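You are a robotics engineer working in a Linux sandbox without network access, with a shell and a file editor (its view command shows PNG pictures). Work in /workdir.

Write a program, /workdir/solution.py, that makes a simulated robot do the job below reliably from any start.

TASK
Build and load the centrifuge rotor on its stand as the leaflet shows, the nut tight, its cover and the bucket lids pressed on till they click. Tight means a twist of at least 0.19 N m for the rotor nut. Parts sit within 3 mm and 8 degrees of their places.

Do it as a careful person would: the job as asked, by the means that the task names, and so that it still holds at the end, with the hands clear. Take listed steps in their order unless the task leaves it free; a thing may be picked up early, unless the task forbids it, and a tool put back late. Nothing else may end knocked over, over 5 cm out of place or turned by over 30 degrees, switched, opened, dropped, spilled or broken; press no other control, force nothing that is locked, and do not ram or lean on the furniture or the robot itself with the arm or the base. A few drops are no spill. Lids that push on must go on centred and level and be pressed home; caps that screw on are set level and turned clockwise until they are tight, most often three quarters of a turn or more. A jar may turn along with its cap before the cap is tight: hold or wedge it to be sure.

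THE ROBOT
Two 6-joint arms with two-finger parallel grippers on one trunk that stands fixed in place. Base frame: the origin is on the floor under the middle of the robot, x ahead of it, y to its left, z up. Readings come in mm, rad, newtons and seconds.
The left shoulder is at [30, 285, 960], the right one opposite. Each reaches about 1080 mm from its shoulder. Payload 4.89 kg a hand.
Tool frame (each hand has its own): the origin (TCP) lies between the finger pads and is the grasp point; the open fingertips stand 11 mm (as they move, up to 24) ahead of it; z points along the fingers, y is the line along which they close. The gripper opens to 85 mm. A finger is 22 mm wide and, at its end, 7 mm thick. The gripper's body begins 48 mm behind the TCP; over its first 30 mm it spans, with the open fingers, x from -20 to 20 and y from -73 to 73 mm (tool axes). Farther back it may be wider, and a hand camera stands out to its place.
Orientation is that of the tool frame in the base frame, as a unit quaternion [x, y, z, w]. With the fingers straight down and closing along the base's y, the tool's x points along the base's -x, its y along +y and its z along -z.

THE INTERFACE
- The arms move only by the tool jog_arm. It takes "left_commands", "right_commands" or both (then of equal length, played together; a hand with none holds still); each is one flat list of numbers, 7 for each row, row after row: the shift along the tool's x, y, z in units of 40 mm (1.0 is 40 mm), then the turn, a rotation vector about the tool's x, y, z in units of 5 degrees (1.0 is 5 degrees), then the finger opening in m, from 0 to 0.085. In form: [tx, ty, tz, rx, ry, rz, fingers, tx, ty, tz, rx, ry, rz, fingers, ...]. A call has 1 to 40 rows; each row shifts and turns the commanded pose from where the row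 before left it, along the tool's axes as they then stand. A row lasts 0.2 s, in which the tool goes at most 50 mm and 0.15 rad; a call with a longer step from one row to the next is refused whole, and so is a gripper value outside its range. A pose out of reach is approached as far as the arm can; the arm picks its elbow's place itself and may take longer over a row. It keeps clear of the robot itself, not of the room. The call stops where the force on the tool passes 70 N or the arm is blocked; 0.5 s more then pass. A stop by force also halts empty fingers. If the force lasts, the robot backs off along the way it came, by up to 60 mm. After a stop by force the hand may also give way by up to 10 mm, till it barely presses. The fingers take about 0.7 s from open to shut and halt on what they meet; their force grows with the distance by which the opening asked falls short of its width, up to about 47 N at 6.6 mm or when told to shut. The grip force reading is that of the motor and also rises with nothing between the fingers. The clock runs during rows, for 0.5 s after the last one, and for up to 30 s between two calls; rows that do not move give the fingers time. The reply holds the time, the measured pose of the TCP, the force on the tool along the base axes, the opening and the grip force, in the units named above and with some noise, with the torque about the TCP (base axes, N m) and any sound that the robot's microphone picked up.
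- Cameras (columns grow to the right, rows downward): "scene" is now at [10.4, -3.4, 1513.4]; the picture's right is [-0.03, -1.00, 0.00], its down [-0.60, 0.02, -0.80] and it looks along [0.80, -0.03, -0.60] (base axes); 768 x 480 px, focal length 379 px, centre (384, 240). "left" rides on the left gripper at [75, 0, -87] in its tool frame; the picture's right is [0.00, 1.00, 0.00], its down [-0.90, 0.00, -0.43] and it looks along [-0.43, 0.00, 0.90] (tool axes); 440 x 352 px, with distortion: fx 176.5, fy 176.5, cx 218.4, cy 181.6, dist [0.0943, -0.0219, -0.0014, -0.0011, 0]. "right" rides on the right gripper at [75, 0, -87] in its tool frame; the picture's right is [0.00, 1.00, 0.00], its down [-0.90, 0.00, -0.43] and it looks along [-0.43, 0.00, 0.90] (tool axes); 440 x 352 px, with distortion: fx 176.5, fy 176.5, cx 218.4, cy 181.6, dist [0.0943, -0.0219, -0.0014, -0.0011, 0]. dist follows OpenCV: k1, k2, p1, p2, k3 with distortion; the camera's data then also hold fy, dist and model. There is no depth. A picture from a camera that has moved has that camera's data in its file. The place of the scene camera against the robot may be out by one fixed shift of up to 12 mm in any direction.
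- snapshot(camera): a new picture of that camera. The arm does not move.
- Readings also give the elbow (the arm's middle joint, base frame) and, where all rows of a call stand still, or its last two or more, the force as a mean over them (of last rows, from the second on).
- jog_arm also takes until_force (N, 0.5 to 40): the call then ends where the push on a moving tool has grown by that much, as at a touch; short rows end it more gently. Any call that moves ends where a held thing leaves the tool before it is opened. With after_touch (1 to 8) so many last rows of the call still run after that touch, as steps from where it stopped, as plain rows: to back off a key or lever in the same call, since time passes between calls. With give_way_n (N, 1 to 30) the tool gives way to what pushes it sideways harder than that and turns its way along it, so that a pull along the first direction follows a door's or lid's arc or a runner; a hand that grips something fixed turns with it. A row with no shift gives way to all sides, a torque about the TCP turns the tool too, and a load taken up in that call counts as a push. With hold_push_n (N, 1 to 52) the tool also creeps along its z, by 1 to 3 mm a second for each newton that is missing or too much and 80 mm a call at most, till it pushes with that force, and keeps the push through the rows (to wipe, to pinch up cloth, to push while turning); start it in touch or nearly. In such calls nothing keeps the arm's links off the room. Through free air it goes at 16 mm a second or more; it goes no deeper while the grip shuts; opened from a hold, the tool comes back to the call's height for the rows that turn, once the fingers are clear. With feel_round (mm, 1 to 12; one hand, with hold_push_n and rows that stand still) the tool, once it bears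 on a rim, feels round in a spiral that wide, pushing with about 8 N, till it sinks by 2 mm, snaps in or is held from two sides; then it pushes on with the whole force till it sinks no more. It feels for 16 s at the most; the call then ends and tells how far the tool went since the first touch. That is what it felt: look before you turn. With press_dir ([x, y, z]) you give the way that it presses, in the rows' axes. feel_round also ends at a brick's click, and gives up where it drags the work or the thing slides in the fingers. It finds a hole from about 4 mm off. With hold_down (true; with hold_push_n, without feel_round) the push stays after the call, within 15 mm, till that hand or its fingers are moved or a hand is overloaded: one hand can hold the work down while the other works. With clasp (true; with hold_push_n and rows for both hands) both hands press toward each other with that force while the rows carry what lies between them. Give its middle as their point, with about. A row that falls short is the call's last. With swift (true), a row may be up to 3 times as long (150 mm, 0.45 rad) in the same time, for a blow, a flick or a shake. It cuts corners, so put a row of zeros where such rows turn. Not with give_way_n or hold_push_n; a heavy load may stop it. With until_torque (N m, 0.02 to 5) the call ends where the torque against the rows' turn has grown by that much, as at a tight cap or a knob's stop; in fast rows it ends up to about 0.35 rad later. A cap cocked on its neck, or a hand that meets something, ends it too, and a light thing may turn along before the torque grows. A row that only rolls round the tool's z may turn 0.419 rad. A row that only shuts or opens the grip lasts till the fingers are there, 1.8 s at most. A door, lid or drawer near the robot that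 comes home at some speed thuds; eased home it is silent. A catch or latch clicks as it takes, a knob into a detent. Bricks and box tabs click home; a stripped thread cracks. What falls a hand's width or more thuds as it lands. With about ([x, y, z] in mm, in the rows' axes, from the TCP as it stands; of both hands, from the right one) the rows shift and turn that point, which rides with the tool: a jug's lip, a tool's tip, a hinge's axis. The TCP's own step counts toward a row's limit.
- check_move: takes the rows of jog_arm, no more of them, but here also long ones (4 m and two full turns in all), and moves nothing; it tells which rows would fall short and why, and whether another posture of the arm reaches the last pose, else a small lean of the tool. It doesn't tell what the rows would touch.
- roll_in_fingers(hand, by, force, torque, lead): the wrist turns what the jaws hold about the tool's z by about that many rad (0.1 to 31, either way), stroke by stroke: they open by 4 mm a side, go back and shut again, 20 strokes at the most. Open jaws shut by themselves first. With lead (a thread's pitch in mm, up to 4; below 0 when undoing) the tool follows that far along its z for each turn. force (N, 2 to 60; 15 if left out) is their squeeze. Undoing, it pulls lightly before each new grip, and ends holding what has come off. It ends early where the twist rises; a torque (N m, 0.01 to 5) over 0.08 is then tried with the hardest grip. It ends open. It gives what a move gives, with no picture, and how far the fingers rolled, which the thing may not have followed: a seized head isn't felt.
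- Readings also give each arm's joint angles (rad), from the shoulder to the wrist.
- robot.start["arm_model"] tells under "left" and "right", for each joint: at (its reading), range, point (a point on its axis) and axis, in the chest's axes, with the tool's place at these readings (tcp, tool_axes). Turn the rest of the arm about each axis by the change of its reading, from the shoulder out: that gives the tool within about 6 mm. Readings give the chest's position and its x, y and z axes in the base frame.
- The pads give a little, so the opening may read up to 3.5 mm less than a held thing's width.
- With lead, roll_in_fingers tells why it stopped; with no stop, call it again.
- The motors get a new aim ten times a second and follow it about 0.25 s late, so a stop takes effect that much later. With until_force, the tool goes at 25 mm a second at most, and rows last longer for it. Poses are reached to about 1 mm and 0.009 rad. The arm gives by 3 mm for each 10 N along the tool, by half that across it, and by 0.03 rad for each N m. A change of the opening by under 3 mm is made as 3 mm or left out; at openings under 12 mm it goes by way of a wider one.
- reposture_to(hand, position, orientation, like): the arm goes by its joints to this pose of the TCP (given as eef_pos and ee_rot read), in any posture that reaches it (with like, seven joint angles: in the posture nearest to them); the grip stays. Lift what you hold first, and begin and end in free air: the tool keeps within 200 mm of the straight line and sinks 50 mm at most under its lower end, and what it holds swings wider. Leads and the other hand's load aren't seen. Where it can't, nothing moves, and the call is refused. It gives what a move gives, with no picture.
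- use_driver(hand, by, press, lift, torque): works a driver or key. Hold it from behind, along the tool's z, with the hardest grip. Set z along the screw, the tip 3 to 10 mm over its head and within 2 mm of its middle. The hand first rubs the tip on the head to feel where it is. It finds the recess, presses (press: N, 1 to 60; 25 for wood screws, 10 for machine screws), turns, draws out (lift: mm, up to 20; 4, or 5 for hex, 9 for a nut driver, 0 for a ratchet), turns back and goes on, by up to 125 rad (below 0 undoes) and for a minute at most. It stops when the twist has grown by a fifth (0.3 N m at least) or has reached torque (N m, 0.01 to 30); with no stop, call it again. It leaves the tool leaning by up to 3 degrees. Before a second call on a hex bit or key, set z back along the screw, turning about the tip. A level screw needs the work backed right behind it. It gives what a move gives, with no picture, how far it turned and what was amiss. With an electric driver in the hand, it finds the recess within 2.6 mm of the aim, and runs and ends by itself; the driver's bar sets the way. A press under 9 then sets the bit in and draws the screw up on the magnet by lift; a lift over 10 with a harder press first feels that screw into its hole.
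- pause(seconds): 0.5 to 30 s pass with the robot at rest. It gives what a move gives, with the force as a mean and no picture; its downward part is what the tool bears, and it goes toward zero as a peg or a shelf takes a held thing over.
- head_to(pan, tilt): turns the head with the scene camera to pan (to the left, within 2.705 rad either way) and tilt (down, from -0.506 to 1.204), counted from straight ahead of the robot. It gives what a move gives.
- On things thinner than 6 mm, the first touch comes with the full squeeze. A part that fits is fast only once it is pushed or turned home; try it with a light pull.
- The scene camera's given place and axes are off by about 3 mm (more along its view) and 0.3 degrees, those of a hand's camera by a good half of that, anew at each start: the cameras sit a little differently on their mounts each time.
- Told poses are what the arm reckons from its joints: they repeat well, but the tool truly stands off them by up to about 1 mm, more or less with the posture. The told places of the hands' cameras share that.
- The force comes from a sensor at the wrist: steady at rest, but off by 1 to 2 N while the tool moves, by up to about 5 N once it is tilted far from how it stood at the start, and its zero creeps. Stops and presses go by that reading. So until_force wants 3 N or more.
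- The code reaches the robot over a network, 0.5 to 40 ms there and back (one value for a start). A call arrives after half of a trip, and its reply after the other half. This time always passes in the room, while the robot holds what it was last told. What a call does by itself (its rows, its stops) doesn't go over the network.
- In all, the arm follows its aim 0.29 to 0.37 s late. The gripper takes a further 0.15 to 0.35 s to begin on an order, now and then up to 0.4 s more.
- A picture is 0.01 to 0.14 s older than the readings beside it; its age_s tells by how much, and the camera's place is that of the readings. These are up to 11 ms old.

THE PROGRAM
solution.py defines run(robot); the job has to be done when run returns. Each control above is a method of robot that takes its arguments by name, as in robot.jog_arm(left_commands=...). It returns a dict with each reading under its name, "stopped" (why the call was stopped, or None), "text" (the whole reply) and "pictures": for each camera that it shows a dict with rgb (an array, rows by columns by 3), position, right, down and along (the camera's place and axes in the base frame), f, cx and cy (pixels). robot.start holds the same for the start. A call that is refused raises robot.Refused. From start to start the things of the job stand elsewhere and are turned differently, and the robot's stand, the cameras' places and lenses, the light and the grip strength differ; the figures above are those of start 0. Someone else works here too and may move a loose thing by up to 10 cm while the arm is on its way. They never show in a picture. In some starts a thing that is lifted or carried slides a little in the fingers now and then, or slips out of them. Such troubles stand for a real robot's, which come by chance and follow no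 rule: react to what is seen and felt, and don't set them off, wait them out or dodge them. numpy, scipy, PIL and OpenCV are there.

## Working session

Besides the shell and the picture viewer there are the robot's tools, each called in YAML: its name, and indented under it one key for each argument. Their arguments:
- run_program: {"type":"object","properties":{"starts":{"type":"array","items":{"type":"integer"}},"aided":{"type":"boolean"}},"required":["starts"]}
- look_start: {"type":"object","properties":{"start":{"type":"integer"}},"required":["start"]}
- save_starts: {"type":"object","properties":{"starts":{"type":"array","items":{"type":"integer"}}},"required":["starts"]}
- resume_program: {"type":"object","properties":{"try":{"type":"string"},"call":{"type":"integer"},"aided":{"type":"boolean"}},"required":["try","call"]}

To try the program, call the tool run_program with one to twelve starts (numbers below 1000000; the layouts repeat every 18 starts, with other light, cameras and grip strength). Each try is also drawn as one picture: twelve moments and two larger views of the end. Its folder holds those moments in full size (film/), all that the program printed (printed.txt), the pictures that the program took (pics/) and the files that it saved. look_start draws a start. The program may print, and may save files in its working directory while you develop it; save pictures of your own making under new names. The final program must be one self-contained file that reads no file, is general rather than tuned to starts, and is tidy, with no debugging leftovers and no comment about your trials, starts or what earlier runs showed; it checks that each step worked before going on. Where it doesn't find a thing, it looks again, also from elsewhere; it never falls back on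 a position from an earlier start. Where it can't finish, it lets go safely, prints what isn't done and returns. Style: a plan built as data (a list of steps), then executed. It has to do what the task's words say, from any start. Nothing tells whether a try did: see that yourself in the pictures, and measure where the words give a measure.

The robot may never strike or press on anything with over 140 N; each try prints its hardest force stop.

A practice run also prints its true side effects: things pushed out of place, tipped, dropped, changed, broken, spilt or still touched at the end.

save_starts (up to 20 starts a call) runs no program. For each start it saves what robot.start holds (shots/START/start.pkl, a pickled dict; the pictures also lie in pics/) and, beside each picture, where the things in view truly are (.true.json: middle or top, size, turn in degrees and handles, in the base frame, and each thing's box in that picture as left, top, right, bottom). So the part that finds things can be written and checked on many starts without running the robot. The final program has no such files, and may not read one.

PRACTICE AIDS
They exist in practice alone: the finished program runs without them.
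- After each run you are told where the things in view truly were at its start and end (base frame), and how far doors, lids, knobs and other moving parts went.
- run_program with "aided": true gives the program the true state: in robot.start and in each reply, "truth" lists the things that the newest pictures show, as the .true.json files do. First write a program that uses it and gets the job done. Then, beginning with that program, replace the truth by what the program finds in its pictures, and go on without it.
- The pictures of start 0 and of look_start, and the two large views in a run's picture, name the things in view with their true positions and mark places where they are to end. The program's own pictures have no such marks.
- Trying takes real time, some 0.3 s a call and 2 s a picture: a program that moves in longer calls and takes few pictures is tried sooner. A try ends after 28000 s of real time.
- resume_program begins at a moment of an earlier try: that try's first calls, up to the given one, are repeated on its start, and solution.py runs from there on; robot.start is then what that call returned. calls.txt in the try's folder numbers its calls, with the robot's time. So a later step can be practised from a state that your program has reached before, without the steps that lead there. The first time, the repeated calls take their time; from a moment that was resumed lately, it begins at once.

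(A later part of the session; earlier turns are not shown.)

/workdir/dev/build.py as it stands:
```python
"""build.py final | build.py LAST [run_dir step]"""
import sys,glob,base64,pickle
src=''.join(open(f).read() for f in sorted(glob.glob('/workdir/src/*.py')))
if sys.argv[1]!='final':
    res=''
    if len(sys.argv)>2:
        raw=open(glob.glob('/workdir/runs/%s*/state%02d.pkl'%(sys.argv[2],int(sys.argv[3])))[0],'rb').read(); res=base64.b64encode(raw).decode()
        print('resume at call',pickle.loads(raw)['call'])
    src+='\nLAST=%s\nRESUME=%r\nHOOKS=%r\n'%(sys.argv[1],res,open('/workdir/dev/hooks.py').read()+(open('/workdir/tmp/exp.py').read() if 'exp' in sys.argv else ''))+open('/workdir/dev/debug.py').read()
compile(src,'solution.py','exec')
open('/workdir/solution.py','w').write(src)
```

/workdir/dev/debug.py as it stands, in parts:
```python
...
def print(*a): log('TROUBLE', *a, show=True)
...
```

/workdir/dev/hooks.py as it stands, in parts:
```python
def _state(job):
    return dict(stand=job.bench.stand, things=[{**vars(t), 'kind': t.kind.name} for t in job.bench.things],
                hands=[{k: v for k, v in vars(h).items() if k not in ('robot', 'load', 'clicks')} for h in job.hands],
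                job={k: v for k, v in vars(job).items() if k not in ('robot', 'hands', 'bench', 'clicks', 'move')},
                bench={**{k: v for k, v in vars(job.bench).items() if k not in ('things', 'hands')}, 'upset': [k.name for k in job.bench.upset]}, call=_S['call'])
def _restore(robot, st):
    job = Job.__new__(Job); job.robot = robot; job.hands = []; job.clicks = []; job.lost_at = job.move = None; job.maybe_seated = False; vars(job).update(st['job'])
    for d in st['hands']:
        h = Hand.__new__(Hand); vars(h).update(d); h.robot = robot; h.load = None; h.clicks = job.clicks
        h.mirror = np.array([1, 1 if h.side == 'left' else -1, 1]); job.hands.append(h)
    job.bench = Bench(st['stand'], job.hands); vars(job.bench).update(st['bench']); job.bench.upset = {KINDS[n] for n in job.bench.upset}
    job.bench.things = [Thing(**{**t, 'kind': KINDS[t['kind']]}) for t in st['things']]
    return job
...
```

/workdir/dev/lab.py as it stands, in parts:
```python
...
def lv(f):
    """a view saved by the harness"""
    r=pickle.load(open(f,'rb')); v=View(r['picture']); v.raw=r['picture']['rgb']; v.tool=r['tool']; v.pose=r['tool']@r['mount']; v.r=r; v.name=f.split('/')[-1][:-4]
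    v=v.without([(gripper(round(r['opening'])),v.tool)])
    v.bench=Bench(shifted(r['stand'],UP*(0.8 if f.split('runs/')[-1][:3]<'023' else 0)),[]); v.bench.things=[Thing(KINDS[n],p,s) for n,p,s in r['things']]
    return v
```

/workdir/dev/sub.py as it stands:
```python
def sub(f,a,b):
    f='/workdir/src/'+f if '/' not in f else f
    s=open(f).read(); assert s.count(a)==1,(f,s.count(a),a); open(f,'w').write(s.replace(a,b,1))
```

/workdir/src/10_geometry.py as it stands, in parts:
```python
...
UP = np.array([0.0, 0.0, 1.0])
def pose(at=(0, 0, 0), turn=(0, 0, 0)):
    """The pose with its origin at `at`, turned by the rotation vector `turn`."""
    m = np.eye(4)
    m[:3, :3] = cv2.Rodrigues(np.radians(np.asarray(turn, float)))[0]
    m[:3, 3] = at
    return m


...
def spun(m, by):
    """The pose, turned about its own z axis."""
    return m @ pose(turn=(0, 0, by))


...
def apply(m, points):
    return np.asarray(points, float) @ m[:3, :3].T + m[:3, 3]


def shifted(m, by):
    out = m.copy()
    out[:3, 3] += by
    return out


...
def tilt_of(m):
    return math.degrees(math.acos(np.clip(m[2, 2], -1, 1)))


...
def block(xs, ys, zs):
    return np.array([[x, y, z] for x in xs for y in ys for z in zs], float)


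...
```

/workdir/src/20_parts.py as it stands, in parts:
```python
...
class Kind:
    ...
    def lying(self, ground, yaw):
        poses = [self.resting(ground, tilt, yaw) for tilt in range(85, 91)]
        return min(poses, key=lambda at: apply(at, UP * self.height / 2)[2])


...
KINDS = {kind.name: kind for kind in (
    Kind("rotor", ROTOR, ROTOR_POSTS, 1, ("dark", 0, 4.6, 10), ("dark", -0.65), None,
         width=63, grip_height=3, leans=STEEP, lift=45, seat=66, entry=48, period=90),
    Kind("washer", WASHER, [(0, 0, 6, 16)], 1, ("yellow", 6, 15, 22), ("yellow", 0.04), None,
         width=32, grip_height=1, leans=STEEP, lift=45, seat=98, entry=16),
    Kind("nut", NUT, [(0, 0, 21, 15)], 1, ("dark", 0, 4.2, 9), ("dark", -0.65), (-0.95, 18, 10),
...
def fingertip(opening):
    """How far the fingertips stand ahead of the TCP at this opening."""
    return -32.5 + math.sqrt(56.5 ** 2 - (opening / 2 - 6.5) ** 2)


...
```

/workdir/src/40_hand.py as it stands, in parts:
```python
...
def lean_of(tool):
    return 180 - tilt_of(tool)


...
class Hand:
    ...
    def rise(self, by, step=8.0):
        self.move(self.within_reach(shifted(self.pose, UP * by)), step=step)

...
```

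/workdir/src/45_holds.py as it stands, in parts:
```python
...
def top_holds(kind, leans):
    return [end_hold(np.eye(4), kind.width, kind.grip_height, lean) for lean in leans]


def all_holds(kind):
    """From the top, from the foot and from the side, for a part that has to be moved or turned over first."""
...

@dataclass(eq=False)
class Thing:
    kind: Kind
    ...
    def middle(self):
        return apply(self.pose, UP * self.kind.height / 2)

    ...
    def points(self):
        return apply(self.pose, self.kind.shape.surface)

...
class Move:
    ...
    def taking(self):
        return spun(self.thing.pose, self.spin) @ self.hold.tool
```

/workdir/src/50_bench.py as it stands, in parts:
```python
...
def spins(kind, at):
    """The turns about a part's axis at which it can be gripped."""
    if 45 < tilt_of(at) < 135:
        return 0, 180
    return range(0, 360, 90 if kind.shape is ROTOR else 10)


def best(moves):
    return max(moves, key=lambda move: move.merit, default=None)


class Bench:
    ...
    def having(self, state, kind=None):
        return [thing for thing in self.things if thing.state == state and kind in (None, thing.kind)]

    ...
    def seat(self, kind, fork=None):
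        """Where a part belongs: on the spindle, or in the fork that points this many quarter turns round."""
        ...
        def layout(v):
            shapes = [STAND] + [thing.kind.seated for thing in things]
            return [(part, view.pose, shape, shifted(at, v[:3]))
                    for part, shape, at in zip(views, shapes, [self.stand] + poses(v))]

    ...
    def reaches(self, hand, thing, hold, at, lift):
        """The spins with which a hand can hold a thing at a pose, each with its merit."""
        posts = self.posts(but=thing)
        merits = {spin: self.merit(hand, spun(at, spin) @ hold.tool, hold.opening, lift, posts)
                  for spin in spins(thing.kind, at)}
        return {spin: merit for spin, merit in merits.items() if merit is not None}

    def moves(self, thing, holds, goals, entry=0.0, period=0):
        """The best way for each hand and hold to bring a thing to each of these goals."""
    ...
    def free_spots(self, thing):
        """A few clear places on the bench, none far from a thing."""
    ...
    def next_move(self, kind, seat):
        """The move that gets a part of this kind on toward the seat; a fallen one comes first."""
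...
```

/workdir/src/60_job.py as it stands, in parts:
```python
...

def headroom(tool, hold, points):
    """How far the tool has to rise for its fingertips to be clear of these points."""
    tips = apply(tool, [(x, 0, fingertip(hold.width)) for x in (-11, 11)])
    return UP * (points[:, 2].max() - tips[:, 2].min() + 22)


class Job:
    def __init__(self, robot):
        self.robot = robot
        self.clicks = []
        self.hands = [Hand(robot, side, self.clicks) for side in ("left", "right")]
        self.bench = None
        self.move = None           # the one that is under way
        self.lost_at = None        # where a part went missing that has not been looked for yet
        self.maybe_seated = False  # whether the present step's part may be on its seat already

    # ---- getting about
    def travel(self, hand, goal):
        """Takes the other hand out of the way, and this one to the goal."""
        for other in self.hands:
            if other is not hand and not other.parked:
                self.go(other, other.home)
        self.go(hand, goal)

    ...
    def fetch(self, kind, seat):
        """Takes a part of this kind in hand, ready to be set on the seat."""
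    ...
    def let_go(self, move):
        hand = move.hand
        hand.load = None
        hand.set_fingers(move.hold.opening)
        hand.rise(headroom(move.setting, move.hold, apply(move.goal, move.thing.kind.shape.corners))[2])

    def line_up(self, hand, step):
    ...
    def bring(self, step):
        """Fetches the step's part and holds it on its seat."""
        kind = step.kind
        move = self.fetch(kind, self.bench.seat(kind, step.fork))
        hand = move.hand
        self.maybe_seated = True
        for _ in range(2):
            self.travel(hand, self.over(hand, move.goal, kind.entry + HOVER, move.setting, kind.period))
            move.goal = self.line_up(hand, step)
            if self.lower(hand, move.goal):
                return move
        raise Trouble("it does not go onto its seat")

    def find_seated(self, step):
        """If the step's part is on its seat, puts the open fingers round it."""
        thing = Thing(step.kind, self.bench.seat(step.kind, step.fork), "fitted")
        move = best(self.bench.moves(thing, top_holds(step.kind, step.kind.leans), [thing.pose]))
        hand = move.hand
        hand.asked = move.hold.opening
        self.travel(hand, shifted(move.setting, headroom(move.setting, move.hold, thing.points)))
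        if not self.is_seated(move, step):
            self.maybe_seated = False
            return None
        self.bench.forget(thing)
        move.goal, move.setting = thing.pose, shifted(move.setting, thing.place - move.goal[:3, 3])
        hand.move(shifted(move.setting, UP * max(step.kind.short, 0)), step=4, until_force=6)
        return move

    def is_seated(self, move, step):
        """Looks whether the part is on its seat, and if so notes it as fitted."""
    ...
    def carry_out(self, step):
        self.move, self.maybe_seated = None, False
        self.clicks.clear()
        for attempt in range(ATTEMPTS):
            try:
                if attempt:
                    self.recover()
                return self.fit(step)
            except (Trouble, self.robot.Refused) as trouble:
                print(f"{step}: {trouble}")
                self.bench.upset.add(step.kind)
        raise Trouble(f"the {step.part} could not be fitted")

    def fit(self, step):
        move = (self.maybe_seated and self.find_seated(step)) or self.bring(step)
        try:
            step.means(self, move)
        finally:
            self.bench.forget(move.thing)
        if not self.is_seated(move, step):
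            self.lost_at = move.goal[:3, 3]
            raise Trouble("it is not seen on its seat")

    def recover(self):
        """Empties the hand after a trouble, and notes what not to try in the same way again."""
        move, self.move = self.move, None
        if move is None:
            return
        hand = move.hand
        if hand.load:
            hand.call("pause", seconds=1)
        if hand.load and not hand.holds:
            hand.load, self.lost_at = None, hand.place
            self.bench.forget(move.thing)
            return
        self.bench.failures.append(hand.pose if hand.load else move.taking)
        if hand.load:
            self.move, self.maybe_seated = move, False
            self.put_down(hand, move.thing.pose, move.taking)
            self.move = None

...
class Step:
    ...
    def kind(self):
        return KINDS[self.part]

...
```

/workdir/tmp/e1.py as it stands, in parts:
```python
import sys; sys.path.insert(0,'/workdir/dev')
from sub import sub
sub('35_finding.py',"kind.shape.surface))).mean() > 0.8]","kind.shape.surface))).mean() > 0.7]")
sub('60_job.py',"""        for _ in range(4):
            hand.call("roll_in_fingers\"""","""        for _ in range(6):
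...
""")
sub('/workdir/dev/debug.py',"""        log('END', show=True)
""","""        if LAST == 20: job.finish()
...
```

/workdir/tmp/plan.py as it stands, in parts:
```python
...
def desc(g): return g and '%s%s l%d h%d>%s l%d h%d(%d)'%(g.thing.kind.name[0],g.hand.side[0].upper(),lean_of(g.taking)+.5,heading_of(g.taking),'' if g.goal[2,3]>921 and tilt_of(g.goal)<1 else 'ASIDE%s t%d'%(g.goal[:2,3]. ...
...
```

```bash
cd /workdir && grep -n "" runs/024_start8/log.txt | awk -F'[][ ]' '$2>=168 && $2<=210' | grep -v 'jog_arm . [0-9]* {} .*| *$\|  look ' | sed 's/array//g' | cut -c1-420 | head -70
```

```text
251:[169 547s]     jog_arm r 36 {'until_force': 6} [ 820.1  -17.1 1018.3] F [-0.8 -3.1  0.8] T [ 0.16 -0.13  0.  ] o 40.50 | stopped in row 35 (right hand): the force on the tool changed by as much as was asked
253:[170 548s]  lowered True 4.21
257:[173 551s]  sight [ 0.74  0.69 -0.91] sup 0.78 rotor [1.4] ('bucket', ([  1.35, -65.77,  22.15]), 'true-est [-2.21 -0.26  1.26] dyaw 3.8 tilt 0')
258:[173 551s]  RESULT bucket 3 [([821.0, -16.0], [922.0, 1000.0], -88.0, 0)]
259:[173 551s] STEP 7 bucket 2
260:[173 551s]  choose right bucket at [ 935. -310.  938.] tilt 0: h1 l12 -> [755.  48. 922.] tilt 0 h91 l12 merit 21.7
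263:[175 556s]  seen [('bucket', [936.4, -310.2], 0, 0.87, 6.6, '[-2.39  1.19  0.6 ] dyaw -1.8 tilt 0')]
265:[177 561s]     jog_arm r 9 {'until_force': 8} [ 935.5 -310.   992.2] F [-0.2 -1.5  0.1] T [ 0.22 -0.03  0.04] o 55.90 | 
268:[180 566s]     jog_arm r 9 {} [ 935.4 -309.8 1055.7] F [-0.6 -1.2 -0.4] T [ 0.19 -0.11  0.01] o 12.10 | stopped in row 6 (right hand): the held thing left the tool; the commanded pose is now the measured one
269:[180 566s] TROUBLE bucket for fork 2: it has slipped out of the fingers
270:[181 567s]     pause l 0 {'seconds': 1} [ 447.2  448.3 1247.8] F [ 0.  -0.8 -0.4] T [0.08 0.01 0.01] o 85.20 | 
273:[183 570s]  seen [('sleeve', [764.1, -100.6], 0, 0.89, 6.2, '[-2.05  1.58  0.47] dyaw 0.0 tilt 0'), ('sleeve', [759.2, -208.7], 0, 0.86, 6.9, '[-0.22  1.69  0.83] dyaw 0.0 tilt 0'), ('bucket', [936.4, -360.2], 90, 0.84, 4.2, '[-1.39  2.23  1.2 ] dyaw -88.0 tilt 90')]
274:[183 570s]  SURVEY [('l', [936.0, -360.0], 90, 0.84, 4.2)] missing False
275:[183 570s]  choose None
278:[185 578s]  seen [('bucket', [935.6, -359.7], 90, 0.79, 5.5, '[-0.61  1.66  1.2 ] dyaw -89.7 tilt 90')]
279:[185 578s]  studied loose [ 936. -360.  922.] 90 0.79 true-est [-0.61  1.66  1.2 ] dyaw -89.7 tilt 90
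280:[185 578s]  choose None
281:[185 578s]  choose ROOM None
282:[185 578s] TROUBLE bucket for fork 2: none is found that the fingers can get at
285:[187 585s]  seen [('lid', [694.6, -84.6], 0, 0.88, 9.1, ''), ('sleeve', [762.4, -99.5], 0, 0.97, 6.8, '[-0.43  0.48  0.54] dyaw 0.0 tilt 0'), ('tube', [863.1, 224.2], 0, 1.0, 3.8, '[-0.07  0.81  0.04] dyaw 0.0 tilt 0'), ('tube', [885.4, 275.6], 0, 1.0, 3.6, '[-0.42  0.44  0.03] dyaw 0.0 tilt 0'), ('bucket', [1053.9, 97.0], 90, 0.5, 1.1, '[-167.91  -45.02   39.09] dyaw -39.6 tilt 0')]
288:[189 593s]  seen [('tube', [864.5, 224.9], 0, 0.97, 3.4, '[-1.46  0.12 -0.03] dyaw 0.0 tilt 0'), ('tube', [885.4, 275.6], 0, 1.0, 3.6, '[-0.42  0.44  0.03] dyaw 0.0 tilt 0'), ('bucket', [1052.5, 95.3], 90, 0.52, 1.3, '[-166.54  -43.28   39.08] dyaw -42.8 tilt 0')]
291:[191 600s]  seen [('lid', [628.3, -292.9], 0, 0.72, 5.6, ''), ('sleeve', [762.4, -99.5], 0, 0.97, 6.8, '[-0.43  0.48  0.54] dyaw 0.0 tilt 0'), ('sleeve', [758.9, -315.7], 0, 0.87, 6.6, '[ 0.09 -0.26  0.51] dyaw 0.0 tilt 0'), ('sleeve', [664.3, -368.3], 0, 0.84, 4.7, '[-1.29 -0.67  0.32] dyaw 0.0 tilt 0'), ('lid', [684.9, -206.1], 0, 0.55, 2.6, ''), ('lid', [694.6, -84.6], 0, 0.88, 9.1, '')]
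295:[194 615s]  seen [('sleeve', [762.4, -99.5], 0, 0.97, 6.8, '[-0.43  0.48  0.54] dyaw 0.0 tilt 0'), ('sleeve', [759.2, -208.7], 0, 0.86, 6.9, '[-0.22  1.69  0.83] dyaw 0.0 tilt 0'), ('lid', [694.6, -84.6], 0, 0.88, 9.1, '')]
299:[197 628s]  seen [('lid', [627.5, -292.3], 0, 0.73, 5.4, ''), ('sleeve', [664.0, -368.9], 0, 0.87, 4.9, '[-1.05 -0.05  0.35] dyaw 0.0 tilt 0'), ('sleeve', [762.4, -99.5], 0, 0.97, 6.8, '[-0.43  0.48  0.54] dyaw 0.0 tilt 0'), ('sleeve', [758.9, -315.7], 0, 0.87, 6.6, '[ 0.09 -0.26  0.51] dyaw 0.0 tilt 0'), ('sleeve', [759.2, -208.7], 0, 0.86, 6.9, '[-0.22  1.69  0.83] dyaw 0.0 tilt 0'), ('lid', [694.6, -84.6], 0, 
303:[200 643s]  seen [('tube', [862.6, 223.9], 0, 1.0, 5.4, '[ 0.41  1.06 -0.19] dyaw 0.0 tilt 0'), ('tube', [884.5, 275.2], 0, 1.0, 5.2, '[ 0.51  0.81 -0.37] dyaw 0.0 tilt 0'), ('sleeve', [762.4, -99.5], 0, 0.97, 6.8, '[-0.43  0.48  0.54] dyaw 0.0 tilt 0'), ('bucket', [875.4, 229.9], 90, 0.51, 1.8, '[ -57.39 -113.87   39.07] dyaw 24.0 tilt 0')]
307:[203 658s]  seen [('sleeve', [763.8, -99.7], 0, 0.9, 6.3, '[-1.8   0.67  0.45] dyaw 0.0 tilt 0'), ('sleeve', [759.2, -208.7], 0, 0.86, 6.9, '[-0.22  1.69  0.83] dyaw 0.0 tilt 0'), ('bucket', [936.1, -359.5], 90, 0.87, 4.5, '[-1.05  1.46  1.22] dyaw -88.2 tilt 90')]
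308:[203 658s]  SURVEY [('u', [1053.0, 95.0], 90, 0.52, 1.3), ('u', [875.0, 230.0], 90, 0.51, 1.8), ('l', [936.0, -359.0], 90, 0.87, 4.5)] missing False
309:[203 658s]  choose None
312:[205 665s]  seen [('bucket', [935.5, -359.7], 90, 0.78, 5.3, '[-0.53  1.67  1.22] dyaw -89.4 tilt 90')]
313:[205 665s]  studied loose [ 936. -360.  922.] 90 0.78 true-est [-0.53  1.67  1.22] dyaw -89.4 tilt 90
314:[205 665s]  choose None
315:[205 665s]  choose ROOM None
316:[205 665s] TROUBLE bucket for fork 2: none is found that the fingers can get at
319:[207 672s]  seen [('lid', [694.8, -84.7], 0, 0.9, 9.4, ''), ('sleeve', [762.7, -99.7], 0, 0.97, 6.8, '[-0.67  0.72  0.64] dyaw 0.0 tilt 0'), ('tube', [862.6, 223.9], 0, 1.0, 5.4, '[ 0.41  1.06 -0.19] dyaw 0.0 tilt 0')]
322:[209 681s]  seen [('tube', [862.6, 223.9], 0, 1.0, 5.4, '[ 0.41  1.06 -0.19] dyaw 0.0 tilt 0'), ('tube', [884.5, 275.2], 0, 1.0, 5.2, '[ 0.51  0.81 -0.37] dyaw 0.0 tilt 0'), ('bucket', [1052.9, 97.3], 90, 0.5, 1.0, '[-166.94  -45.27   39.1 ] dyaw -39.2 tilt 0')]
```

```bash
cd /workdir && for r in 024_start2 024_start8 023_start3 019_start6; do echo == $r; grep -h "STEP\| grip \|TROUBLE\|left the tool" runs/$r/log.txt | grep -v "none is found" | awk '/STEP/{s=$5; next} / grip /{ if (!done[s NR]) printf "%s ", ""; print s, $0; next} {print s, $0}' | sed 's/true-est.*//; s/F \[.*\] o/o/; s/; the commanded.*//' | awk '{ if ($4=="grip") { match($0,/\[[^]]*\] tilt/); split(substr($0,RSTART+1,RLENGTH-7),a," "); if (a[3]>2||a[3]<-2) print; else n++ } else print } END {print n, "plain grips"}' | cut -c1-170; done
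```

```text
== 024_start2
 rotor [36 99s]  grip [-1.12 -0.05  6.59] tilt 0.4 sup 0.73 528 
bucket [117 430s]     jog_arm r 9 {} [ 926.4 -135.6 1045.7] o 18.00 | stopped in row 5 (right hand): the held thing left the tool
bucket [117 430s] TROUBLE bucket for fork 0: it has slipped out of the fingers
bucket [161 560s]     jog_arm r 21 {} [ 869.6  -87.2 1097.5] o 0.00 | heard: thud stopped in row 10 (right hand): the held thing left the tool
bucket [161 560s] TROUBLE bucket for fork 0: it has slipped out of the fingers
bucket [199 685s]     jog_arm l 32 {} [ 640.7  128.4 1034. ] o 0.00 | stopped in row 19 (left hand): the held thing left the tool
bucket [199 685s] TROUBLE bucket for fork 0: it has slipped out of the fingers
bucket [230 775s]     jog_arm r 9 {} [ 858.2 -342.1 1073.1] o 0.00 | stopped in row 7 (right hand): the held thing left the tool
bucket [230 775s] TROUBLE bucket for fork 1: it has slipped out of the fingers
sleeve [306 989s] TROUBLE sleeve for fork 0: the sleeve is not where it was
 tube [435 1276s]  grip [0.26 0.19 3.43] tilt 0.6 sup 1.00 36 
 tube [438 1278s]  grip [-0.1   0.2   3.32] tilt 0.9 sup 1.00 36 
 lid [456 1321s]  grip [ 2.61 -0.11  2.42] tilt 0.2 sup 0.85 284 
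43 plain grips
== 024_start8
 rotor [33 92s]  grip [-0.35 -0.28 10.64] tilt 0.7 sup 0.64 526 
 rotor [35 97s]  grip [-0.7  -0.25 10.63] tilt 1.2 sup 0.67 527 
bucket [108 389s] TROUBLE bucket for fork 0: the bucket is not where it was
bucket [180 566s]     jog_arm r 9 {} [ 935.4 -309.8 1055.7] o 12.10 | stopped in row 6 (right hand): the held thing left the tool
bucket [180 566s] TROUBLE bucket for fork 2: it has slipped out of the fingers
bucket [343 1273s] TROUBLE bucket for fork 2: the bucket is not where it was
bucket [441 1711s] TROUBLE bucket for fork 2: the bucket is not where it was
12 plain grips
== 023_start3
bucket [154 511s]     jog_arm r 9 {} [ 951.3 -409.9 1053.7] o 0.00 | stopped in row 5 (right hand): the held thing left the tool
bucket [154 511s] TROUBLE bucket: it has slipped out of the fingers
bucket [221 711s]     jog_arm r 9 {} [ 961.5 -198.4 1071. ] o 0.00 | stopped in row 7 (right hand): the held thing left the tool
bucket [221 711s] TROUBLE bucket: it has slipped out of the fingers
bucket [258 843s] TROUBLE bucket: the bucket is not where it was
bucket [365 1212s] TROUBLE bucket: the bucket is not where it was
bucket [368 1230s] TROUBLE bucket: the tube is not where it was
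bucket [403 1373s] TROUBLE bucket: the bucket has been moved
bucket [406 1389s] TROUBLE bucket: the bucket has been moved
 bucket [416 1417s]  grip [-6.06 -0.43  7.45] tilt 2.8 sup 0.57 79 
bucket [417 1424s]     jog_arm r 29 {} [ 600.3 -511.   989.5] o 30.40 | heard: thud stopped in row 26 (right hand): the held thing left the tool
bucket [417 1424s] TROUBLE bucket: it has slipped out of the fingers
 bucket [462 1563s]  grip [-11.71   0.14   4.53] tilt 9.8 sup 0.92 155 
 tube [565 1812s]  grip [-6.9  -1.53  5.5 ] tilt 8.1 sup 0.73 91 
tube [579 1846s] TROUBLE tube: the tube is not where it was
tube [581 1855s] TROUBLE tube: the tube is not where it was
tube [620 1969s]     jog_arm l 11 {} [ 703.8  470.5 1039.7] o 0.00 | heard: thud stopped in row 11 (left hand): the held thing left the tool
tube [620 1969s] TROUBLE tube: it has slipped out of the fingers
tube [655 2062s] TROUBLE tube: the tube is not where it was
tube [663 2084s] TROUBLE tube: the fingers missed the tube
tube [665 2089s] TROUBLE tube: the tube is not where it was
tube [667 2094s] TROUBLE tube: the tube is not where it was
tube [684 2142s]     jog_arm l 11 {} [ 688.6  349.1 1012.4] o 0.00 | heard: thud stopped in row 7 (left hand): the held thing left the tool
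tube [684 2142s] TROUBLE tube: it has slipped out of the fingers
 tube [703 2196s]  grip [ 3.21 -0.2  -2.05] tilt 2.0 sup 0.70 193 
tube [723 2242s] TROUBLE tube: the fingers missed the tube
tube [725 2247s] TROUBLE tube: the right arm did not get where it was sent
tube [727 2255s] TROUBLE tube: the right arm did not get where it was sent
tube [728 2261s] TROUBLE tube: the right arm did not get where it was sent
tube [729 2263s] TROUBLE tube: the right arm did not get where it was sent
33 plain grips
== 019_start6
 plain grips
```

```bash
cd /workdir && ls runs/024_start3/film runs/024_start3/pics | head -60; cat tmp/plan.py; cat tmp/t7.py; sed -n 60,100p dev/lab.py
```

```text
runs/024_start3/film:
00_0s.png
01_9s.png
02_25s.png
03_37s.png
04_52s.png
05_67s.png
06_89s.png
07_100s.png
08_119s.png
09_134s.png
10_151s.png
11_160s.png

runs/024_start3/pics:
000_left.json
000_left.png
000_right.json
000_right.png
000_scene.json
000_scene.png
005_scene.json
005_scene.png
008_right.json
008_right.png
010_right.json
010_right.png
013_right.json
013_right.png
016_right.json
016_right.png
019_right.json
019_right.png
024_left.json
024_left.png
026_left.json
026_left.png
029_left.json
029_left.png
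032_left.json
032_left.png
035_left.json
035_left.png
038_left.json
038_left.png
046_left.json
046_left.png
049_left.json
049_left.png
056_left.json
056_left.png
059_left.json
059_left.png
066_left.json
066_left.png
068_left.json
068_left.png
076_left.json
076_left.png
078_left.json
import sys,time,json; sys.path.insert(0,'dev')
from lab import *
class Rb: pass
def layout(k):
    r=pickle.load(open('shots/%d/start.pkl'%k,'rb')); rb=Rb(); rb.start=r
    hands=[Hand(rb,'left',[]),Hand(rb,'right',[])]
    B=Bench(upright((820,50,900)),hands); seen=set()
    for cam in ('scene','left','right'):
        for t in json.load(open('shots/%d/pics/000_%s.true.json'%(k,cam)))['things']:
            n=[a for a,b in NAMES.items() if b==t['name']]
            if not n or tuple(t['centre']) in seen: continue
            seen.add(tuple(t['centre']))
            B.things.append(Thing(KINDS[n[0]],upright([*t['centre'][:2],t['foot_top_z'][0]],t['yaw']),'loose'))
    return B
def desc(g): return g and '%s%s l%d h%d>%s l%d h%d(%d)'%(g.thing.kind.name[0],g.hand.side[0].upper(),lean_of(g.taking)+.5,heading_of(g.taking),'' if g.goal[2,3]>921 and tilt_of(g.goal)<1 else 'ASIDE%s t%d'%(g.goal[:2,3].round(),tilt_of(g.goal)),lean_of(g.setting)+.5,heading_of(g.setting),g.merit)
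if __name__=='__main__':
  for k in map(int,sys.argv[1:]):
    B=layout(k); out=[];t0=time.time()
    for st in PLAN:
        kind=st.kind; seat=B.seat(kind,st.fork)
        if not B.having('loose',kind): out.append(st.part[0]+'?'); B.things.append(Thing(kind,seat,'fitted')); continue
        g=B.next_move(kind,seat); out.append(desc(g)); t=g.thing
        t.pose=seat;t.state='fitted'
    print(k,' '.join(map(str,out)),round(time.time()-t0))
import sys,time; sys.path.insert(0,'dev')
from lab import *
for c in (224,226,229,231,234,236,245,247,390):
    v=lv('runs/023_start3/v%04d.pkl'%c); B=v.bench; kind=KINDS['bucket' if c<500 else 'tube']; B.upset={kind}; t0=time.time()
    exp=min(B.having('loose',kind),key=lambda t:norm(t.middle-v.tool[:3,3])) if c>400 else None
    if exp: exp.studied=True
    seen=B.take_in(v,B.below(exp.middle if exp else v.tool[:3,3]),130 if exp else 330,exp)
    print(c,'%.1fs'%(time.time()-t0),[(t.state[0],t is exp,t.middle[:2].round().tolist(),round(tilt_of(t.pose)),round(math.degrees(math.atan2(*t.pose[1::-1,2]))),round(t.support,2),round(t.weight,1)) for t in seen if t.kind is kind])
    for v,k in zip(views,keep): v.free=k
    return pose(f.values,rot),f
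def loaddata(d):
    data,truth=pickle.load(open(d+'/data.pkl','rb')); V={}
    for k,r in data.items():
        v=View(list(r['pictures'].values())[0]); v.raw=list(r['pictures'].values())[0]['rgb']; v.name=k
        if 'p' in r:
            v.tool=pose(r['p']); v.tool[:3,:3]=r['R']; v.opening=r['opening']; v.free=1-v.mask(gripper(round(v.opening)),v.tool,3)
        V[k]=v
    return V,truth
NAMES={'rotor':'centrifuge rotor','washer':'clamp washer','nut':'rotor nut','cover':'nut cover','bucket':'rotor bucket','sleeve':'tube sleeve','tube':'crude oil tube','lid':'bucket lid'}
def remount(V,names):
    v=V[names[0]]; m0=inverse(v.tool)@v.told
    import copy
    w=copy.copy(v); w.free=np.zeros_like(v.free); w.free[200:252]=1; w.pose=m0
    sh,_=best_shift(w,FINGERTIPS,np.eye(4),grid((6,.75),(6,.75),(6,1.5)))
    m0=shifted(m0,-sh)
    f=fit_edges(lambda x:[(w,shifted(m0,x),FINGERTIPS,np.eye(4))],[3,3,3],(3,2,1.5))
    for k in names: V[k].pose=V[k].tool@shifted(m0,f.values)
    return f
def lv(f):
    """a view saved by the harness"""
    r=pickle.load(open(f,'rb')); v=View(r['picture']); v.raw=r['picture']['rgb']; v.tool=r['tool']; v.pose=r['tool']@r['mount']; v.r=r; v.name=f.split('/')[-1][:-4]
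    v=v.without([(gripper(round(r['opening'])),v.tool)])
    v.bench=Bench(shifted(r['stand'],UP*(0.8 if f.split('runs/')[-1][:3]<'023' else 0)),[]); v.bench.things=[Thing(KINDS[n],p,s) for n,p,s in r['things']]
    return v
```

View /workdir/runs/024_start3/film.png

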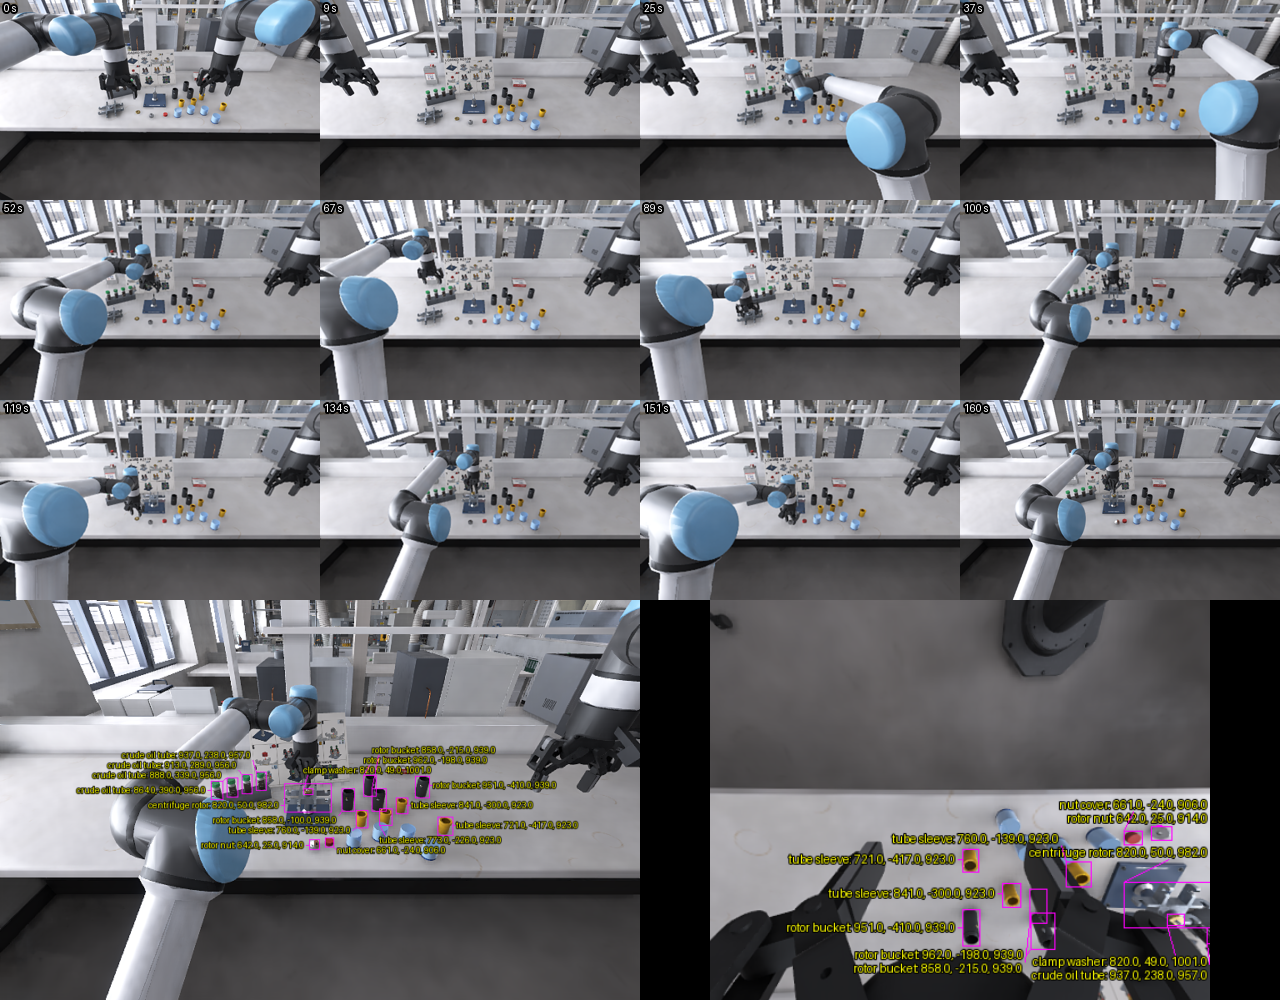

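```bash
cd /workdir && cat > tmp/e2.py <<'EOF'
import sys; sys.path.insert(0,'/workdir/dev')
from sub import sub
sub('60_job.py',"""        self.maybe_seated = False  # whether the present step's part may be on its seat already
""","""        self.doubtful = None       # a move that may have left the present step's part on its seat
""")
sub('60_job.py',"""        move = self.fetch(kind, self.bench.seat(kind, step.fork))
        hand = move.hand
        self.maybe_seated = True
""","""        move = self.doubtful = self.fetch(kind, self.bench.seat(kind, step.fork))
        hand = move.hand
""")
sub('60_job.py',"""    def find_seated(self, step):
        \"\"\"If the step's part is on its seat, puts the open fingers round it.\"\"\"
        thing = Thing(step.kind, self.bench.seat(step.kind, step.fork), "fitted")
        move = best(self.bench.moves(thing, top_holds(step.kind, step.kind.leans), [thing.pose]))
        hand = move.hand
        hand.asked = move.hold.opening
        self.travel(hand, shifted(move.setting, headroom(move.setting, move.hold, thing.points)))
        if not self.is_seated(move, step):
            self.maybe_seated = False
            return None
""","""    def find_seated(self, move, step):
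        \"\"\"If this move has left the step's part on its seat, puts the open fingers round it again.\"\"\"
        hand, thing = move.hand, move.thing
        hand.asked = move.hold.opening
        self.travel(hand, shifted(move.setting, move.headroom))
        if not self.is_seated(move, step):
            self.doubtful = None
            return None
""")
sub('60_job.py',"""        hand.rise(headroom(move.setting, move.hold, apply(move.goal, move.thing.kind.shape.corners))[2])
""","""        hand.rise(move.headroom[2])
""")
sub('60_job.py',"""        self.move, self.maybe_seated = None, False
""","""        self.move = self.doubtful = None
""")
sub('60_job.py',"""(self.maybe_seated and self.find_seated(step))""","""(self.doubtful and self.find_seated(self.doubtful, step))""")
sub('60_job.py',"""            self.move, self.maybe_seated = move, False
""","""            self.move, self.doubtful = move, None
""")
sub('60_job.py','''def headroom(tool, hold, points):
    """How far the tool has to rise for its fingertips to be clear of these points."""
    tips = apply(tool, [(x, 0, fingertip(hold.width)) for x in (-11, 11)])
    return UP * (points[:, 2].max() - tips[:, 2].min() + 22)


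''','')
sub('45_holds.py','''@dataclass(eq=False)
class Thing:''','''def headroom(tool, hold, points):
    """How far the tool has to rise for its fingertips to be clear of these points."""
    tips = apply(tool, block((-11, 11), (-hold.opening / 2, hold.opening / 2), (fingertip(hold.width),)))
    return UP * (points[:, 2].max() - tips[:, 2].min() + 22)


@dataclass(eq=False)
class Thing:''')
sub('45_holds.py','''        return spun(self.thing.pose, self.spin) @ self.hold.tool
''','''        return spun(self.thing.pose, self.spin) @ self.hold.tool

    @property
    def headroom(self):
        """Over the thing at its goal."""
        return headroom(self.setting, self.hold, apply(self.goal, self.thing.kind.shape.corners))
''')
sub('50_bench.py',"""        return 0, 180
""","""        return [half + roll for half in (0, 180) for roll in (0, -10, 10, -18, 18)]
""")
sub('/workdir/dev/debug.py',"job.maybe_seated = False; vars(job).update(st['job'])","vars(job).update(st['job']); job.doubtful = None")
sub('/workdir/dev/debug.py',"'clicks', 'move')","'clicks', 'move', 'doubtful')")
EOF
python3 tmp/e2.py; cat > tmp/cover.py <<'EOF'
import sys,time; sys.path.insert(0,'dev'); sys.path.insert(0,'tmp')
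from plan import *
name=sys.argv[1]; kind=KINDS[name]; B=layout(8); B.things=[]
B.things.append(Thing(KINDS['rotor'],B.seat(KINDS['rotor']),'fitted'))
for f in range(4):
    for n in ('bucket','sleeve'): B.things.append(Thing(KINDS[n],B.seat(KINDS[n],f),'fitted')) if name in('tube','lid') or (name=='sleeve' and n=='bucket') else 0
t0=time.time()
for x in (1010,980,950,900):
    row=[]
    for y in (-480,-360,-240,-120,250,400):
        s=''
        for yaw in range(0,360,45):
            t=Thing(kind,kind.lying(np.array([x,y,900.]),yaw),'loose')
            ok=any(B.reaches(h,t,hold,t.pose,kind.lift) for h in B.hands for hold in all_holds(kind))
            s+='o' if ok else '.'
        row.append(s)
    print(x,' '.join(row),round(time.time()-t0),flush=True)
EOF
python3 tmp/cover.py bucket & python3 tmp/cover.py sleeve > tmp/o2.txt; wait; cat tmp/o2.txt
```

```text
1010 oooooooo oooooooo oo.ooo.o oo..oo.. oo.oo..o oooooooo 1
980 oooooooo oooooooo oooooooo oooooooo oooooooo oooooooo 3
950 oooooooo oooooooo oooooooo oooooooo oooooooo oooooooo 4
900 oooooooo oooooooo oooooooo oooooooo oooooooo oooooooo 6
1010 oooooooo oooooooo oo.ooo.o oo.ooo.. oo.ooo.o oo.ooo.o 1
980 oooooooo oooooooo oooooooo oooooooo oooooooo oooooooo 3
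950 oooooooo oooooooo oooooooo oooooooo oooooooo oooooooo 4
900 oooooooo oooooooo oooooooo oooooooo oooooooo oooooooo 6Traceback (most recent call last):
  File "/workdir/tmp/e2.py", line 68, in <module>
    sub('/workdir/dev/debug.py',"job.maybe_seated = False; vars(job).update(st['job'])","vars(job).update(st['job']); job.doubtful = None")
    ~~~^^^^^^^^^^^^^^^^^^^^^^^^^^^^^^^^^^^^^^^^^^^^^^^^^^^^^^^^^^^^^^^^^^^^^^^^^^^^^^^^^^^^^^^^^^^^^^^^^^^^^^^^^^^^^^^^^^^^^^^^^^^^^^^^^^^^
  File "/workdir/dev/sub.py", line 3, in sub
    s=open(f).read(); assert s.count(a)==1,(f,s.count(a),a); open(f,'w').write(s.replace(a,b,1))
                             ^^^^^^^^^^^^^
AssertionError: ('/workdir/dev/debug.py', 0, "job.maybe_seated = False; vars(job).update(st['job'])")
```

```bash
cd /workdir && grep -n "maybe_seated\|'move')" dev/debug.py | cut -c1-260; sed -i "s/job.lost_at = job.move = None; job.maybe_seated = False; vars(job).update(st\['job'\])/job.lost_at = job.move = job.doubtful = None; vars(job).update(st['job'])/; s/'clicks', 'move')/'clicks', 'move', 'doubtful')/" dev/debug.py; grep -c "doubtful" dev/debug.py; grep -n maybe_seated src/*.py dev/*.py
cat > tmp/t8.py <<'EOF'
import sys,time; sys.path.insert(0,'dev'); sys.path.insert(0,'tmp')
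from plan import *
hands=layout(8).hands
v=lv('runs/024_start8/v0205.pkl'); B=v.bench; B.hands=hands; kind=KINDS['bucket']
print([(t.kind.name,t.state,t.middle.round(),round(tilt_of(t.pose))) for t in B.things if t.kind is kind])
t=B.having('loose',kind)[0]; print(t.pose.round(2))
for h in hands:
    for hold in all_holds(kind):
        r=B.reaches(h,t,hold,t.pose,kind.lift)
        if r: print(h.side,round(lean_of(hold.tool)),hold.tool[:3,3].round(),{k:round(m,1) for k,m in r.items()})
t0=time.time(); print(desc(B.next_move(kind,B.seat(kind,2))),time.time()-t0); print(B.free_spots(t))
EOF
python3 tmp/t8.py
```

```text
0
dev/hooks.py:7:    job = Job.__new__(Job); job.robot = robot; job.hands = []; job.clicks = []; job.lost_at = job.move = None; job.maybe_seated = False; vars(job).update(st['job'])
[('bucket', 'fitted', array([887.,  47., 961.]), 0), ('bucket', 'fitted', array([823., 115., 961.]), 0), ('bucket', 'fitted', array([822., -16., 961.]), 0), ('bucket', 'unsure', array([1053.,   95.,  922.]), 90), ('bucket', 'unsure', array([875., 230., 922.]), 90), ('bucket', 'loose', array([ 936., -359.,  922.]), 90)]
[[  -0.      1.     -0.01  936.6 ]
 [  -0.     -0.01   -1.   -320.46]
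 [  -1.      0.      0.    921.78]
 [   0.      0.      0.      1.  ]]
right 58 [15.  0. 90.] {190: 5.9, 198: 5.6}
right 52 [13.  0. 91.] {190: 5.2, 198: 4.9}
right 46 [11.  0. 92.] {190: 4.5}
right 30 [-5.  0. 94.] {10: 1.0}
right 36 [-7.  0. 93.] {10: 2.6}
right 42 [-9.  0. 93.] {10: 3.8}
right 122 [-14.   0.  -1.] {10: 5.3, 18: 5.0}
right 128 [-12.   0.  -2.] {10: 4.6, 18: 4.3}
right 134 [-10.   0.  -3.] {10: 3.9}
right 110 [14.  0. 20.] {190: 7.6, 198: 7.1}
right 90 [15.  0. 25.] {190: 9.1, 198: 8.1}
right 70 [14.  0. 30.] {190: 7.6, 198: 7.0}
right 70 [-14.   0.  30.] {10: 6.9, 18: 6.3}
right 90 [-15.   0.  25.] {10: 8.4, 18: 7.4}
right 110 [-14.   0.  20.] {10: 6.8, 18: 6.3}
bR l49 h-90>ASIDE[ 856. -266.] t0 l42 h10(13) 0.8202617168426514
[array([ 855.86, -405.68,  899.5 ]), array([ 855.8 , -510.68,  899.5 ]), array([ 855.94, -265.68,  899.5 ]), array([ 856.  , -160.68,  899.5 ]), array([ 645.8 , -510.56,  899.5 ]), array([ 750.8 , -510.62,  899.5 ])]
```

```bash
cd /workdir && sed -i "s/job.lost_at = job.move = None; job.maybe_seated = False; vars(job).update(st\['job'\])/job.lost_at = job.move = job.doubtful = None; vars(job).update(st['job'])/; s/'clicks', 'move')/'clicks', 'move', 'doubtful')/" dev/hooks.py; grep -c doubtful dev/hooks.py; python3 dev/build.py 3 024_start3 2
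```

```text
2
resume at call 57
```

resume_program:
  try: "024_start3"
  call: 57
  aided: true

```text
start 3: the program ran to its end; ended at 716 s after 140 calls; force stops 0; side effects: none; picture: runs/025_start3/film.png
truly, at the start (base frame, mm): centrifuge rotor middle [710.0, 344.0, 916.0], turned -73.0 degrees; clamp washer middle [686.0, 159.0, 903.0], turned -124.0 degrees; rotor bucket middle [858.0, -100.0, 939.0], turned -106.0 degrees; tube sleeve middle [760.0, -139.0, 923.0], turned -99.0 degrees; crude oil tube middle [864.0, 390.0, 956.0], turned -64.0 degrees; rotor bucket middle [962.0, -198.0, 939.0], turned -69.0 degrees; tube sleeve middle [773.0, -226.0, 923.0], turned -94.0 degrees; crude oil tube middle [888.0, 339.0, 956.0], turned -64.0 degrees; rotor bucket middle [858.0, -215.0, 939.0], turned -107.0 degrees; tube sleeve middle [841.0, -300.0, 923.0], turned -63.0 degrees; crude oil tube middle [913.0, 289.0, 956.0], turned -64.0 degrees; rotor bucket middle [951.0, -410.0, 939.0], turned -122.0 degrees; tube sleeve middle [721.0, -417.0, 923.0], turned -101.0 degrees; crude oil tube middle [937.0, 238.0, 957.0], turned -64.0 degrees; rotor nut middle [647.0, 67.0, 910.0], turned -72.0 degrees; nut cover middle [661.0, -24.0, 906.0], turned -83.0 degrees
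truly, at the end (base frame, mm): centrifuge rotor middle [820.0, 50.0, 982.0], turned -90.0 degrees; clamp washer middle [820.0, 49.0, 1001.0], turned -142.0 degrees; rotor bucket middle [858.0, -100.0, 939.0], turned -106.0 degrees; tube sleeve middle [760.0, -139.0, 923.0], turned -99.0 degrees; crude oil tube middle [864.0, 390.0, 956.0], turned -64.0 degrees; rotor bucket middle [962.0, -198.0, 939.0], turned -69.0 degrees; tube sleeve middle [773.0, -226.0, 923.0], turned -94.0 degrees; crude oil tube middle [888.0, 339.0, 956.0], turned -64.0 degrees; rotor bucket middle [858.0, -215.0, 939.0], turned -107.0 degrees; tube sleeve middle [841.0, -300.0, 923.0], turned -63.0 degrees; crude oil tube middle [913.0, 289.0, 956.0], turned -64.0 degrees; rotor bucket middle [951.0, -410.0, 939.0], turned -122.0 degrees; tube sleeve middle [721.0, -417.0, 923.0], turned -101.0 degrees; crude oil tube middle [937.0, 238.0, 957.0], turned -64.0 degrees; rotor nut middle [820.0, 50.0, 1015.0], turned 173.0 degrees; nut cover middle [661.0, -24.0, 906.0], turned -83.0 degrees
[66 159s] TROUBLE nut: it has slipped out of the fingers
[82 205s] TROUBLE nut: it has slipped out of the fingers
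[98 253s] TROUBLE nut: none is found that the fingers can get at
[102 267s] TROUBLE nut: none is found that the fingers can get at
[106 281s] TROUBLE nut: the nut is not where it was
[110 295s] TROUBLE nut: none is found that the fingers can get at
[118 318s] TROUBLE nut: the nut is not where it was
[122 327s] TROUBLE nut: none is found that the fingers can get at
[133 371s] TROUBLE nut: the nut is not where it was
[197 716s] END
```

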